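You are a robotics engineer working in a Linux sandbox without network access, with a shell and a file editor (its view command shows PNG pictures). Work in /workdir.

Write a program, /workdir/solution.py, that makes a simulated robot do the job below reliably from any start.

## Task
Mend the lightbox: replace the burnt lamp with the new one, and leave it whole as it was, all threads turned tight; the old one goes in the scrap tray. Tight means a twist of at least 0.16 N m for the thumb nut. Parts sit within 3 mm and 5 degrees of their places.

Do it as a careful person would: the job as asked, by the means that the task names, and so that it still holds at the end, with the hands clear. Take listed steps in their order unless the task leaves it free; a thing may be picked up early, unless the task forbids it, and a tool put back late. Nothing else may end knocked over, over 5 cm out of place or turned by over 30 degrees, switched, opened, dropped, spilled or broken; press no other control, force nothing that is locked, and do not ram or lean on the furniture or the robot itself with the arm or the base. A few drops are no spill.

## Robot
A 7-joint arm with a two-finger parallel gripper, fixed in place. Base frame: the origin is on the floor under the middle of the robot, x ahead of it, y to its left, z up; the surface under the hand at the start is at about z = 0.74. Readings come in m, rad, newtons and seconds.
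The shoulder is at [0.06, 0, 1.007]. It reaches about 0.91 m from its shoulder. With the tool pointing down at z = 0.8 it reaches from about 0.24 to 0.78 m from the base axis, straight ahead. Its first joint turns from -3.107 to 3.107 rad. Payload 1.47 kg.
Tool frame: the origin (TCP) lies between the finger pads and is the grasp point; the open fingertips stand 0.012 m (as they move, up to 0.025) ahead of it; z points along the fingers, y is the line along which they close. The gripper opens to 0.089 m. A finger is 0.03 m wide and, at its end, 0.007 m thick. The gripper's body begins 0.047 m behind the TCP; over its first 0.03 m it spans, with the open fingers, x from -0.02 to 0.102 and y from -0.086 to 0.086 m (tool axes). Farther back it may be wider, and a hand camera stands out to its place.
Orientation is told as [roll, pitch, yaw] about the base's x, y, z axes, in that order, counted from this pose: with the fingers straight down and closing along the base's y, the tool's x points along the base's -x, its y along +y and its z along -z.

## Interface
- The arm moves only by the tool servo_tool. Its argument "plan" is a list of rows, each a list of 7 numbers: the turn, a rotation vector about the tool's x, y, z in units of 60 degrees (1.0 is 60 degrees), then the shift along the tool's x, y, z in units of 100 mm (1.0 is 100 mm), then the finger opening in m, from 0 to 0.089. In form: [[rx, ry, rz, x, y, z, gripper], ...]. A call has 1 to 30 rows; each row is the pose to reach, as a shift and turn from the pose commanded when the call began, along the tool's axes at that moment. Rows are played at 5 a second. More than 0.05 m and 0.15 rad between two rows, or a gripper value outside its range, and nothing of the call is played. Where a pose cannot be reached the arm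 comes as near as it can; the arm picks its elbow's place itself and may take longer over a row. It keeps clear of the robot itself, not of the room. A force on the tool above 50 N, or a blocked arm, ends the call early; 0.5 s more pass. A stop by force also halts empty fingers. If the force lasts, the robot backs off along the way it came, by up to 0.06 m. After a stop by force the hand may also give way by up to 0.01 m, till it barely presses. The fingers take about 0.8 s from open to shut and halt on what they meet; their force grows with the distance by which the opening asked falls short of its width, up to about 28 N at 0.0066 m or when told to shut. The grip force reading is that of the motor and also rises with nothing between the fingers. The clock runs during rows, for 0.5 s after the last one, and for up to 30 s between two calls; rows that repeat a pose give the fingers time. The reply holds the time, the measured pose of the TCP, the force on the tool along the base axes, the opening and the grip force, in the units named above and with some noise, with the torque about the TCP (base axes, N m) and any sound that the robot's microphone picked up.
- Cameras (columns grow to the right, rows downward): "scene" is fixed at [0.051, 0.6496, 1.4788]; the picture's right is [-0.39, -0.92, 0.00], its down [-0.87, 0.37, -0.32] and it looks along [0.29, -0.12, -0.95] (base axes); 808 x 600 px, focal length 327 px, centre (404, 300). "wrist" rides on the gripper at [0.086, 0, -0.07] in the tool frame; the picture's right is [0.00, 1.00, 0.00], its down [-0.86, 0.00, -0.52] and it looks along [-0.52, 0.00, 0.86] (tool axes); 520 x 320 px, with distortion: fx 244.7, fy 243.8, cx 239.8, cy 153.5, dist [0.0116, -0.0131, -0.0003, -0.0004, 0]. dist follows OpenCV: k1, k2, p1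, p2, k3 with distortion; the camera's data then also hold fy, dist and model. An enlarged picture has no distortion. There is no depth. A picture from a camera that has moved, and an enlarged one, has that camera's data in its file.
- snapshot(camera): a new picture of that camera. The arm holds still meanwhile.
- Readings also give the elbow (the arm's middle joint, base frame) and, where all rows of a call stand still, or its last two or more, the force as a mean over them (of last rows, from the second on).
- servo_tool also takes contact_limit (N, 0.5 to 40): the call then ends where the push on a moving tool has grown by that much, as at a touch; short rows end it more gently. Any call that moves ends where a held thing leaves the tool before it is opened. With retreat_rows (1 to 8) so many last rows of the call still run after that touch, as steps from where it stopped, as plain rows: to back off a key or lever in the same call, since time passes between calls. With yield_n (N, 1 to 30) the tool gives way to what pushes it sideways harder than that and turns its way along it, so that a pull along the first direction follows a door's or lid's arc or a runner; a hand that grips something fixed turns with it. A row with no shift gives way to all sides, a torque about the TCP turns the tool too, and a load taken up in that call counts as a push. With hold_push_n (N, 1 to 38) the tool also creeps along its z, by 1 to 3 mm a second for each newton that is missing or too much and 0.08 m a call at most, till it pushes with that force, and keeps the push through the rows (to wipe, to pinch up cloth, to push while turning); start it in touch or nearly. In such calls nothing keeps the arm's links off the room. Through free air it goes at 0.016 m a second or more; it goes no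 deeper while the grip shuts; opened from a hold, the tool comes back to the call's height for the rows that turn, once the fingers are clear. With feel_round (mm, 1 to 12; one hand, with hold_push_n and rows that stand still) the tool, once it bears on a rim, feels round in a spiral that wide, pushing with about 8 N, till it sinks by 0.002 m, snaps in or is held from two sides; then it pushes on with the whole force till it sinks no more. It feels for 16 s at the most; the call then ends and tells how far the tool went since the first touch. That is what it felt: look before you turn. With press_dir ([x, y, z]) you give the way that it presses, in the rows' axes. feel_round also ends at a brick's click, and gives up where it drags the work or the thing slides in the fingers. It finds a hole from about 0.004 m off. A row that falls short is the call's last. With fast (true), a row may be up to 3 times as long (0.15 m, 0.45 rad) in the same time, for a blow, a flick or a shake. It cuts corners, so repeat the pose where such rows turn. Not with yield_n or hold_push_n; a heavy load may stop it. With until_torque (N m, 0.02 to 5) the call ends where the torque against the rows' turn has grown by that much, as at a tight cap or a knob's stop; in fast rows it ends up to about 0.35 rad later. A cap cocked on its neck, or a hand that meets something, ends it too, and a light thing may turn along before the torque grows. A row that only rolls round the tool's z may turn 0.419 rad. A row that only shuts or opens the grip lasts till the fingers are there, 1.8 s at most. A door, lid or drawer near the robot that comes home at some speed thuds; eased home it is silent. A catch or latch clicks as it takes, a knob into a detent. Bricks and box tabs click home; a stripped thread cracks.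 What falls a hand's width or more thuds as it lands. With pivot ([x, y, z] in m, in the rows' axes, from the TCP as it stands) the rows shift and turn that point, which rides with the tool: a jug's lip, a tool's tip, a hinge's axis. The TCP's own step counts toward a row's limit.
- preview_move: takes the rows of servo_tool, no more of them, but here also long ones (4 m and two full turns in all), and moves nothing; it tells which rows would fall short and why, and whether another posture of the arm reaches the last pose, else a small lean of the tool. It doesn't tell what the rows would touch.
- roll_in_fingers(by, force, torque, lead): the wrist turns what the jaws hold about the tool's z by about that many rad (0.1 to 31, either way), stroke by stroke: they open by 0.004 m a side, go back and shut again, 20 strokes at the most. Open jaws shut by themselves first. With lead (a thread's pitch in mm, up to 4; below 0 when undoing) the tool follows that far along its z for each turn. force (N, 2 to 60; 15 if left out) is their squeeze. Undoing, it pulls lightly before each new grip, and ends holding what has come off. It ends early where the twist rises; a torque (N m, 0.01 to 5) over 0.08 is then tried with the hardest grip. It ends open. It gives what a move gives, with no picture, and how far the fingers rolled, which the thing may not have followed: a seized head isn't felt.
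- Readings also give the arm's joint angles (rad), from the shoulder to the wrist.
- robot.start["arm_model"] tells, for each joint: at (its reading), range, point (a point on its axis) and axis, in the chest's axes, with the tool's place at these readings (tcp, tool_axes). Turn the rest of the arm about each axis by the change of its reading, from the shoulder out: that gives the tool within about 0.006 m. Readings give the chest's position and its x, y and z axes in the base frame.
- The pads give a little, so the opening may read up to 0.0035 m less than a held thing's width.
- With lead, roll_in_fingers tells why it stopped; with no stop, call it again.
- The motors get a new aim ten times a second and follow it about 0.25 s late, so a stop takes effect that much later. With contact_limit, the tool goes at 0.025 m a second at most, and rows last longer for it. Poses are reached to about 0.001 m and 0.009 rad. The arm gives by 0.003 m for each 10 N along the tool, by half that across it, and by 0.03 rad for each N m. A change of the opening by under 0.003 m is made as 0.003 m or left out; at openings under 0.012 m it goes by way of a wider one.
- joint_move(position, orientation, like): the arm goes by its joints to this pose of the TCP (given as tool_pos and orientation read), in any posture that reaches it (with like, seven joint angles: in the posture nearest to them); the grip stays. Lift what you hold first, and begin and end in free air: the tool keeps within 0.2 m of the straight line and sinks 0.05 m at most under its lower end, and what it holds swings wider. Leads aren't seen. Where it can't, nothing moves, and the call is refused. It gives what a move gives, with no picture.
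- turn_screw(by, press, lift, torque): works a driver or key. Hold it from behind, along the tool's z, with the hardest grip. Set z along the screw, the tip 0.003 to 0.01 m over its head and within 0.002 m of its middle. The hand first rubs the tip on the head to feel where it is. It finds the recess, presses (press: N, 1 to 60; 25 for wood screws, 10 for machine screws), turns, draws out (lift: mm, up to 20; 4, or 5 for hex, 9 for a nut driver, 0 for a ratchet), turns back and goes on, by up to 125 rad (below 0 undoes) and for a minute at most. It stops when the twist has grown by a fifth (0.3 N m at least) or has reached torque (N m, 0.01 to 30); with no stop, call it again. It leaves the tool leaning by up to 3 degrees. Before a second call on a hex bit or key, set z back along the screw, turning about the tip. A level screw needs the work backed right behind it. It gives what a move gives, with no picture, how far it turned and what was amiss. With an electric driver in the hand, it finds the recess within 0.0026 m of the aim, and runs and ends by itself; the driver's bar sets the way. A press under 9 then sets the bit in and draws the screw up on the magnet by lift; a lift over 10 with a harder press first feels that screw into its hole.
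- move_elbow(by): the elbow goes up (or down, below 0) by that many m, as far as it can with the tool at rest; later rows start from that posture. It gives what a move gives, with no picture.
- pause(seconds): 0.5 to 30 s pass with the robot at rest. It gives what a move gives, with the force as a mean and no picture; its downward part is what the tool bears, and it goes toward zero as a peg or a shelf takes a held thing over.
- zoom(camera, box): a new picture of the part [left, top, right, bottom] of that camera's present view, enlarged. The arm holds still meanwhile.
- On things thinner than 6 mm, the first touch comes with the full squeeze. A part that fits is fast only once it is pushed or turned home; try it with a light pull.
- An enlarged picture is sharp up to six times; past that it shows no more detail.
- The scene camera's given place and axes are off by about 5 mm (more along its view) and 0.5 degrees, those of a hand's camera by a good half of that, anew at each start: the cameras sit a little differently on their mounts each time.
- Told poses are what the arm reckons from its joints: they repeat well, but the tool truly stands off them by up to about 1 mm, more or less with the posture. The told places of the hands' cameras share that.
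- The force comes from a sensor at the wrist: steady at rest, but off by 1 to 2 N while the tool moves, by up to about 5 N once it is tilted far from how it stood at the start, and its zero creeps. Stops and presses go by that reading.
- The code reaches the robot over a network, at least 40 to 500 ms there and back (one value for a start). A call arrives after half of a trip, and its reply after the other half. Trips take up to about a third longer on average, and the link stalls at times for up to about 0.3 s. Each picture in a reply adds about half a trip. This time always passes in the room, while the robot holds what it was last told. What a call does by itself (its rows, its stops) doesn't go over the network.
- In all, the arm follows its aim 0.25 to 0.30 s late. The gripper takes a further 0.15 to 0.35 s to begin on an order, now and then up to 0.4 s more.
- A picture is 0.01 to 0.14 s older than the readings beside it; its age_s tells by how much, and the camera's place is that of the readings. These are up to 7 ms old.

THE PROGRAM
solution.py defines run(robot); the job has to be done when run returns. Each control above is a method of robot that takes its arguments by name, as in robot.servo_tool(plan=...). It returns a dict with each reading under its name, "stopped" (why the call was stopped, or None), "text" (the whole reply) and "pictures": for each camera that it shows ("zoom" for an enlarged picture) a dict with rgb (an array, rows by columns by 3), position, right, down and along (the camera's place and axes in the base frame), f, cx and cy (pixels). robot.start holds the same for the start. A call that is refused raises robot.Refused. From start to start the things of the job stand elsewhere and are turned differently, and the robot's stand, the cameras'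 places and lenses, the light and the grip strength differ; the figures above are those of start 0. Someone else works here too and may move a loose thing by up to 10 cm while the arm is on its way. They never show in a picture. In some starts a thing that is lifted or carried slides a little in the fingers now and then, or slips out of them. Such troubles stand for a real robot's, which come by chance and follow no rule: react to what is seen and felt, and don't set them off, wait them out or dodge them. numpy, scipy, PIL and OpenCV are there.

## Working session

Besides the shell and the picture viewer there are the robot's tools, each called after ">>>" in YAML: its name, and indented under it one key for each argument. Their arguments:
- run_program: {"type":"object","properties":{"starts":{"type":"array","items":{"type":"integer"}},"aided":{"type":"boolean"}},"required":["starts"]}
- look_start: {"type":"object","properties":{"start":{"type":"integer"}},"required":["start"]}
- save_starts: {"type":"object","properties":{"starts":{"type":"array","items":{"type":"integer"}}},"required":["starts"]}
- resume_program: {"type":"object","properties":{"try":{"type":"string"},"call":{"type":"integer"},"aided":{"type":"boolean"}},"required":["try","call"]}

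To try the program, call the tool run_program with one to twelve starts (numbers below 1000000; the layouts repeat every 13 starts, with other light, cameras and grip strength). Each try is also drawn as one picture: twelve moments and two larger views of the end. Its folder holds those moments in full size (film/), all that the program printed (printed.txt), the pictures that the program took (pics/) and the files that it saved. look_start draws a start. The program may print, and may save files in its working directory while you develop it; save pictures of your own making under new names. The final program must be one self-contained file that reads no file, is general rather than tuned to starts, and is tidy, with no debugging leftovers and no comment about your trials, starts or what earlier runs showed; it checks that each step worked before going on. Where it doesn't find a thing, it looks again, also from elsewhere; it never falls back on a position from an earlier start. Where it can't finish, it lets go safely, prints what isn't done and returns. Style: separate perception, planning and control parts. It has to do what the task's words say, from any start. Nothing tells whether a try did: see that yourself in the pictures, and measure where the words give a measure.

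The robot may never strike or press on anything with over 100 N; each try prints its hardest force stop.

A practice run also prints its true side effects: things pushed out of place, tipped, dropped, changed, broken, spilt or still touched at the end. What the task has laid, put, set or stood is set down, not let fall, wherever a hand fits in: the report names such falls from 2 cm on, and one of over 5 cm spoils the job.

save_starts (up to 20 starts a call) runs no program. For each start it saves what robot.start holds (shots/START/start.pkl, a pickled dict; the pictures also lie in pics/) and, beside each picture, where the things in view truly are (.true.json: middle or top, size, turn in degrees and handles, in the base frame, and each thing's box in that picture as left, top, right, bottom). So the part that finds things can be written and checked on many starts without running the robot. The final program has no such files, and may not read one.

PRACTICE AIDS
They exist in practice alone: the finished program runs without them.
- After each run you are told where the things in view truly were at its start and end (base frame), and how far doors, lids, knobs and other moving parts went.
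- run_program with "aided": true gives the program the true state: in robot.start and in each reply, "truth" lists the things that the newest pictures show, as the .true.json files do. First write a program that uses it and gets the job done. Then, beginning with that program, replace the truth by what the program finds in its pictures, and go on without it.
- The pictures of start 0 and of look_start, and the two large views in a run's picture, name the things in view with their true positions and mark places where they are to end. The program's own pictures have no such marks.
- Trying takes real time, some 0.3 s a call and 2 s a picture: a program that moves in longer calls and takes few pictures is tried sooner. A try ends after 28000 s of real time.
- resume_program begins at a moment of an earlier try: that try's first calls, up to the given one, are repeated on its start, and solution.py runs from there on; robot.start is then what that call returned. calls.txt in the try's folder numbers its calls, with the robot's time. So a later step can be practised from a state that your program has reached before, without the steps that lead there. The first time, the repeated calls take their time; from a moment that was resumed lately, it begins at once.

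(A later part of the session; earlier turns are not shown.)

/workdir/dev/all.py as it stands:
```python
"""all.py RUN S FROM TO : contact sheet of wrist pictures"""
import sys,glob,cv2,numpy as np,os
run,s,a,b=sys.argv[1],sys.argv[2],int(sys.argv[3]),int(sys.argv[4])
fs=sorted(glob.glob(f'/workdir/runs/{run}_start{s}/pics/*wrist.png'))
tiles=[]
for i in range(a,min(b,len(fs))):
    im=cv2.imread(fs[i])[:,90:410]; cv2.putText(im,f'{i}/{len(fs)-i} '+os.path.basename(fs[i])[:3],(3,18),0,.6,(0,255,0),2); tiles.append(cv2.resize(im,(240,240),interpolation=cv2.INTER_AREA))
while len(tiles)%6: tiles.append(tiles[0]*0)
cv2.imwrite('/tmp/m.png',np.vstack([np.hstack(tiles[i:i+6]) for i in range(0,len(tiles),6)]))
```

View /tmp/m.png

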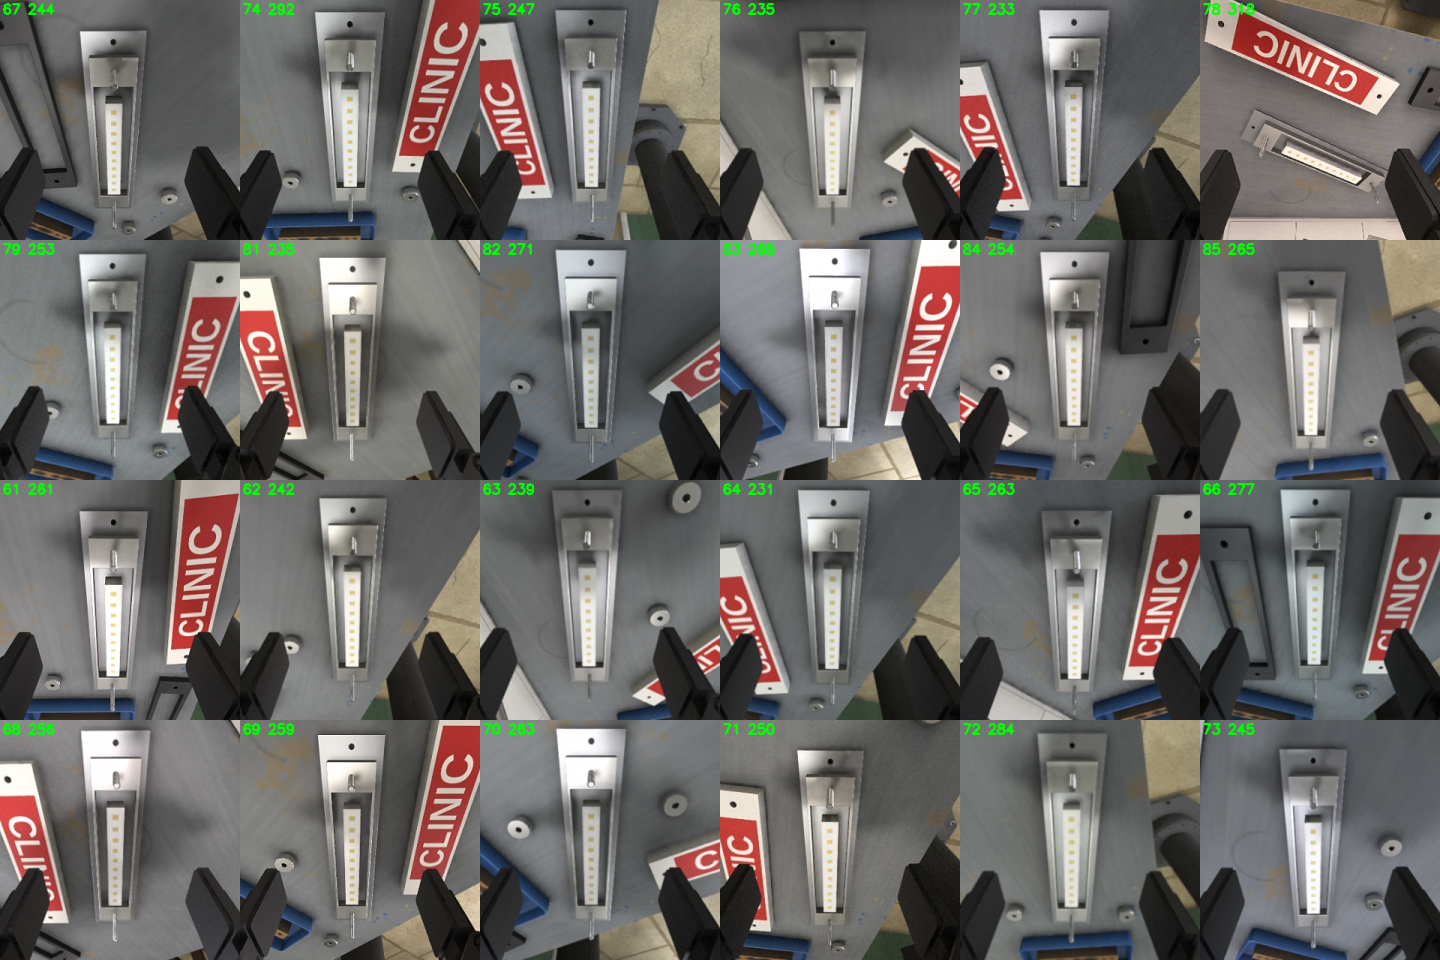

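```bash
cd /workdir; python dev/all.py 036 78 10 46; head -3 runs/036_start78/calls.txt | cut -c1-200; grep -n -i "left\|thud\|stop" runs/036_start7[48]/calls.txt runs/036_start85/calls.txt | cut -c1-200 | head -20
```

```text
1 0.1 s snapshot
2 13.1 s servo_tool
3 17.3 s servo_tool
```

View /tmp/m.png

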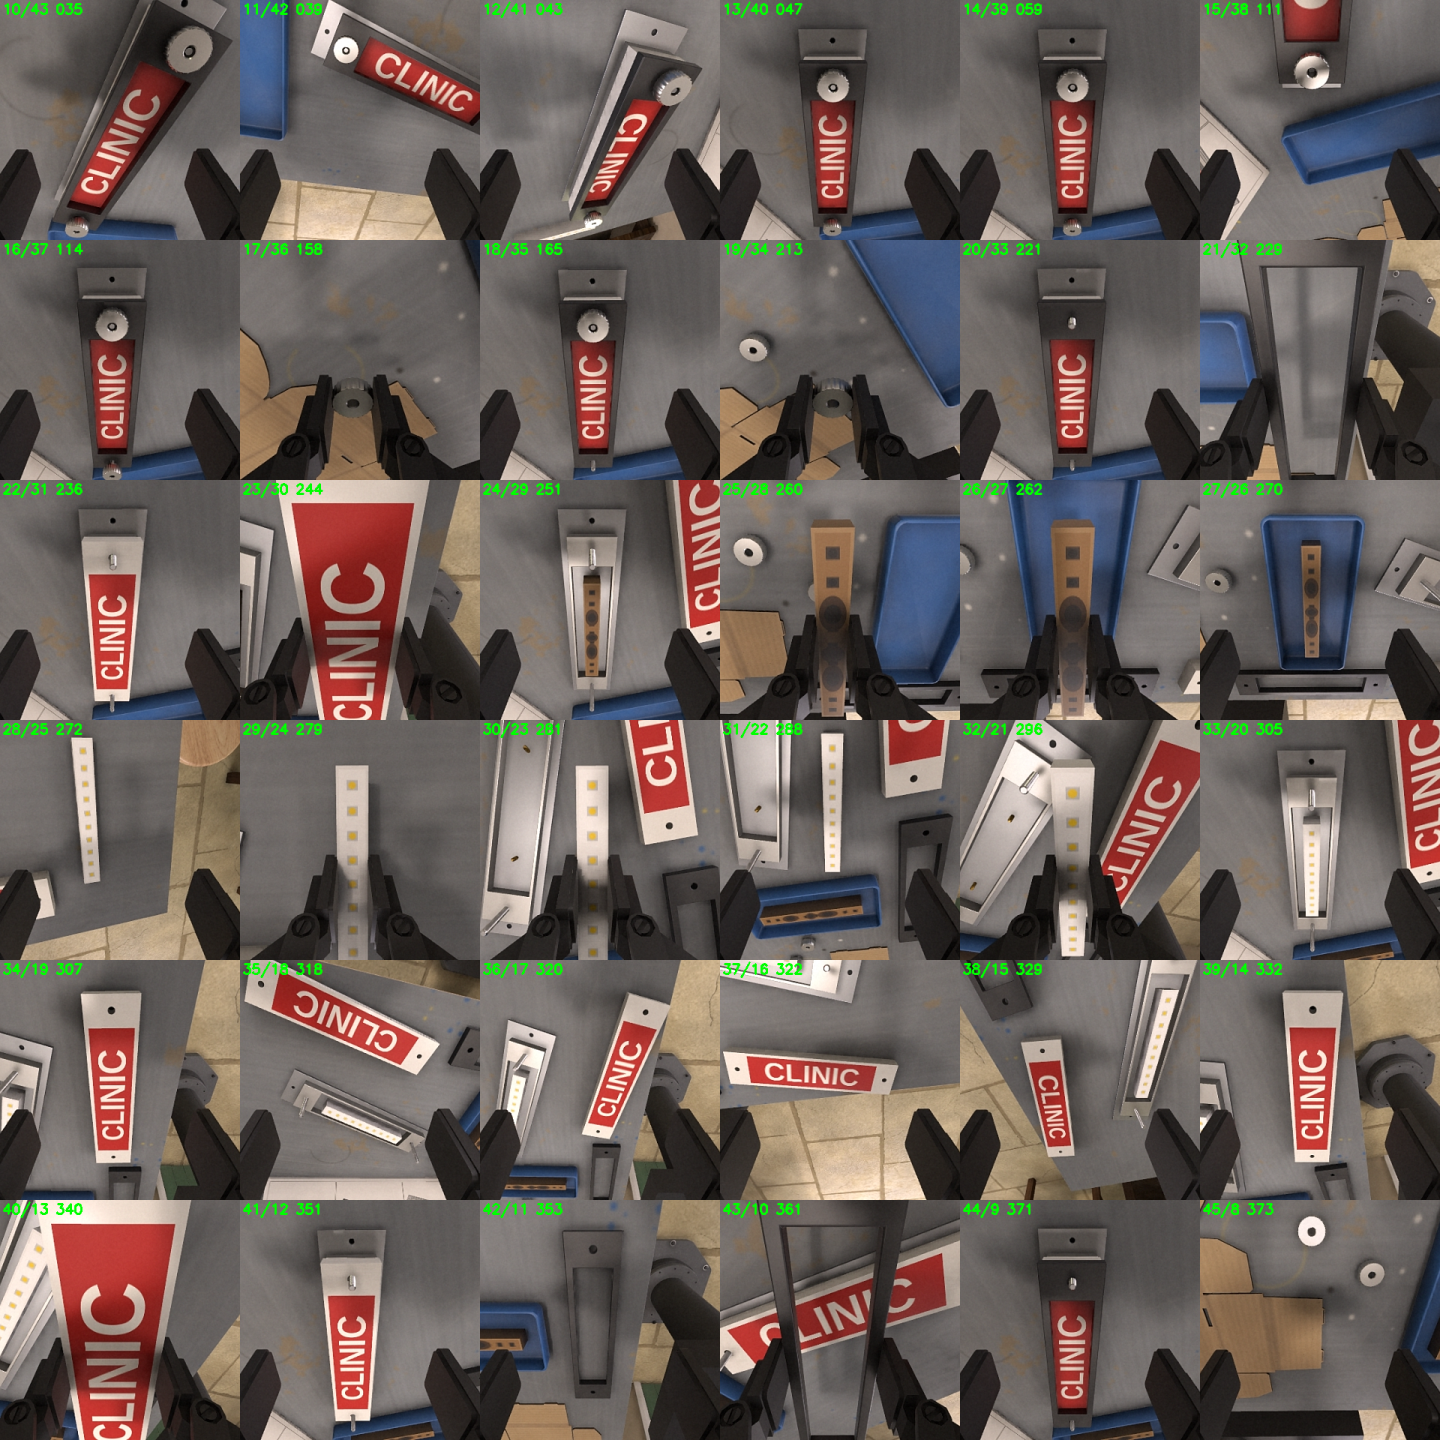

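```bash
cd /workdir; python dev/all.py 036 74 14 44; cp /tmp/m.png /tmp/m74.png; python dev/all.py 036 85 14 50; python - <<'E'
import cv2,numpy as np
a=cv2.imread('/tmp/m74.png');b=cv2.imread('/tmp/m.png')
a=cv2.resize(a,None,fx=.62,fy=.62,interpolation=cv2.INTER_AREA);b=cv2.resize(b,None,fx=.62,fy=.62,interpolation=cv2.INTER_AREA)
h=max(len(a),len(b)); pad=lambda x:np.pad(x,((0,h-len(x)),(0,10),(0,0)))
cv2.imwrite('/tmp/m.png',np.hstack([pad(a),pad(b)]))
E
```

```text
(no output)
```

View /tmp/m.png

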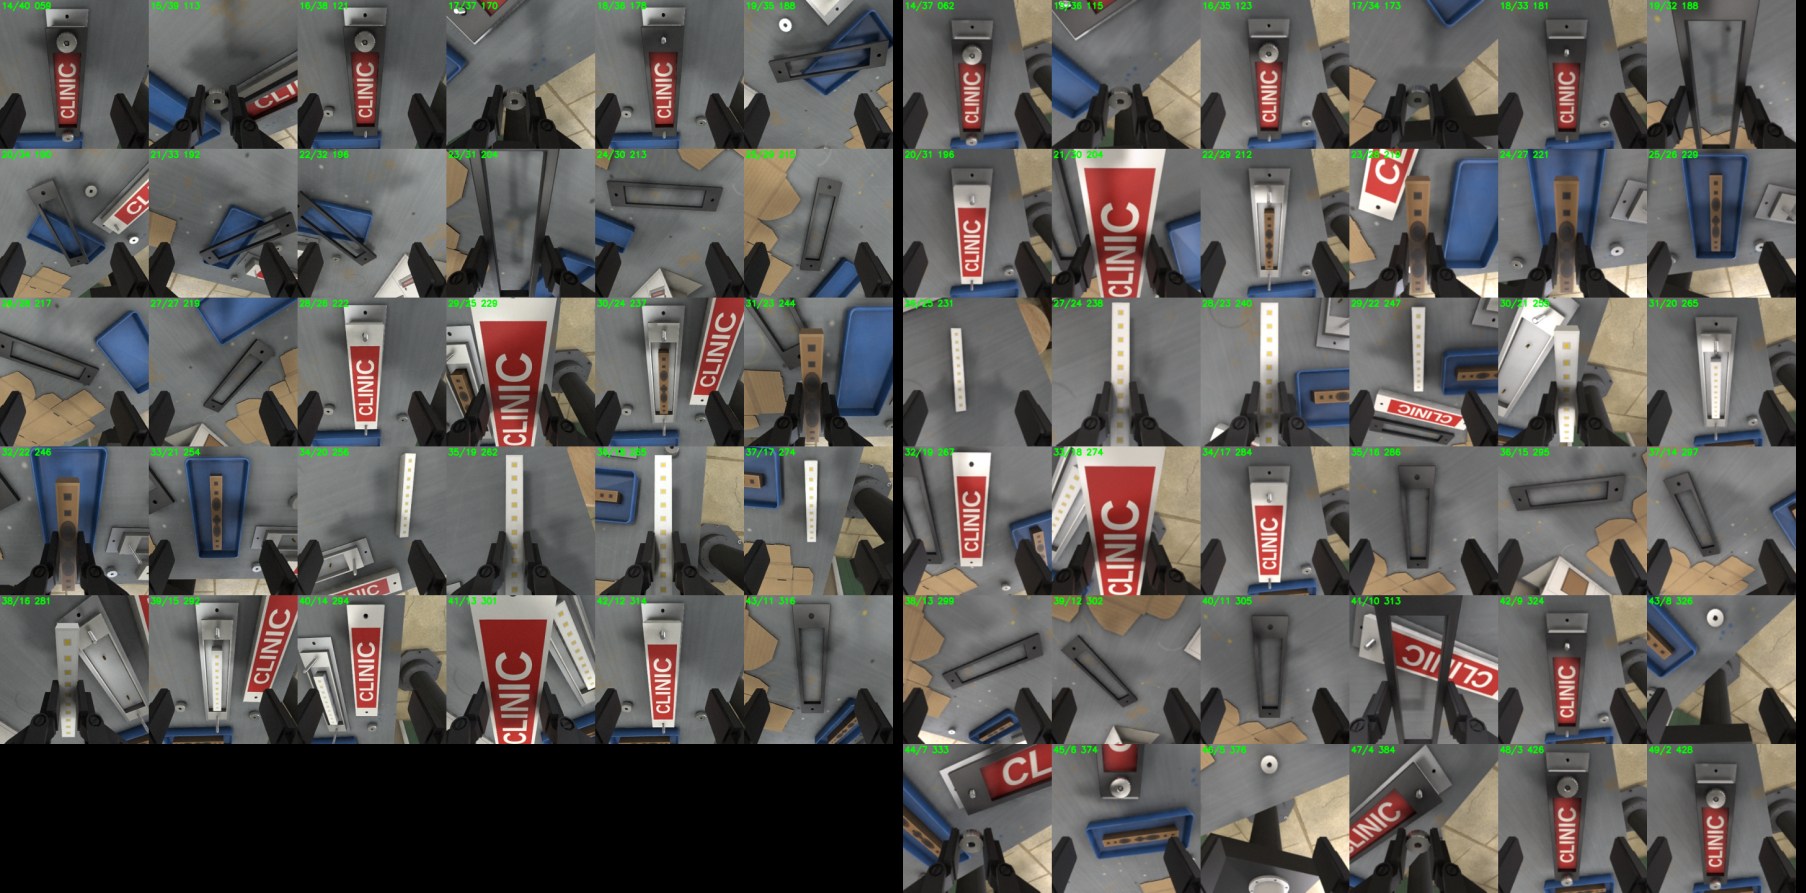

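```bash
cd /workdir; cmp solution.py runs/036_start85/solution.py && echo "same as tested"; grep -n -i "truth\|pickle\|open(\|harness\|debug\|TODO\|trial" solution.py; sed -n 1,25p solution.py
```

```text
same as tested
"""Mend the lightbox: open it, swap the burnt lamp for the new one, close it and tighten it.

The file has five parts: the models of the things, perception (pictures to poses), planning
(grasps, paths and free places), control (the arm and its touch) and the job that joins them.
Poses are 4x4 matrices in the base frame; lengths are in metres and angles in radians.
"""
import copy
import functools
import itertools

import cv2
import numpy as np
from scipy.spatial.transform import Rotation

inverse = np.linalg.inv
norm = np.linalg.norm
UP = np.array([0.0, 0.0, 1.0])


def pose(position=(0, 0, 0), turn=(0, 0, 0)):
    """The pose with this position and rotation vector."""
    result = np.eye(4)
    result[:3, :3] = Rotation.from_rotvec(np.array(turn, float)).as_matrix()
    result[:3, 3] = position
    return result
```

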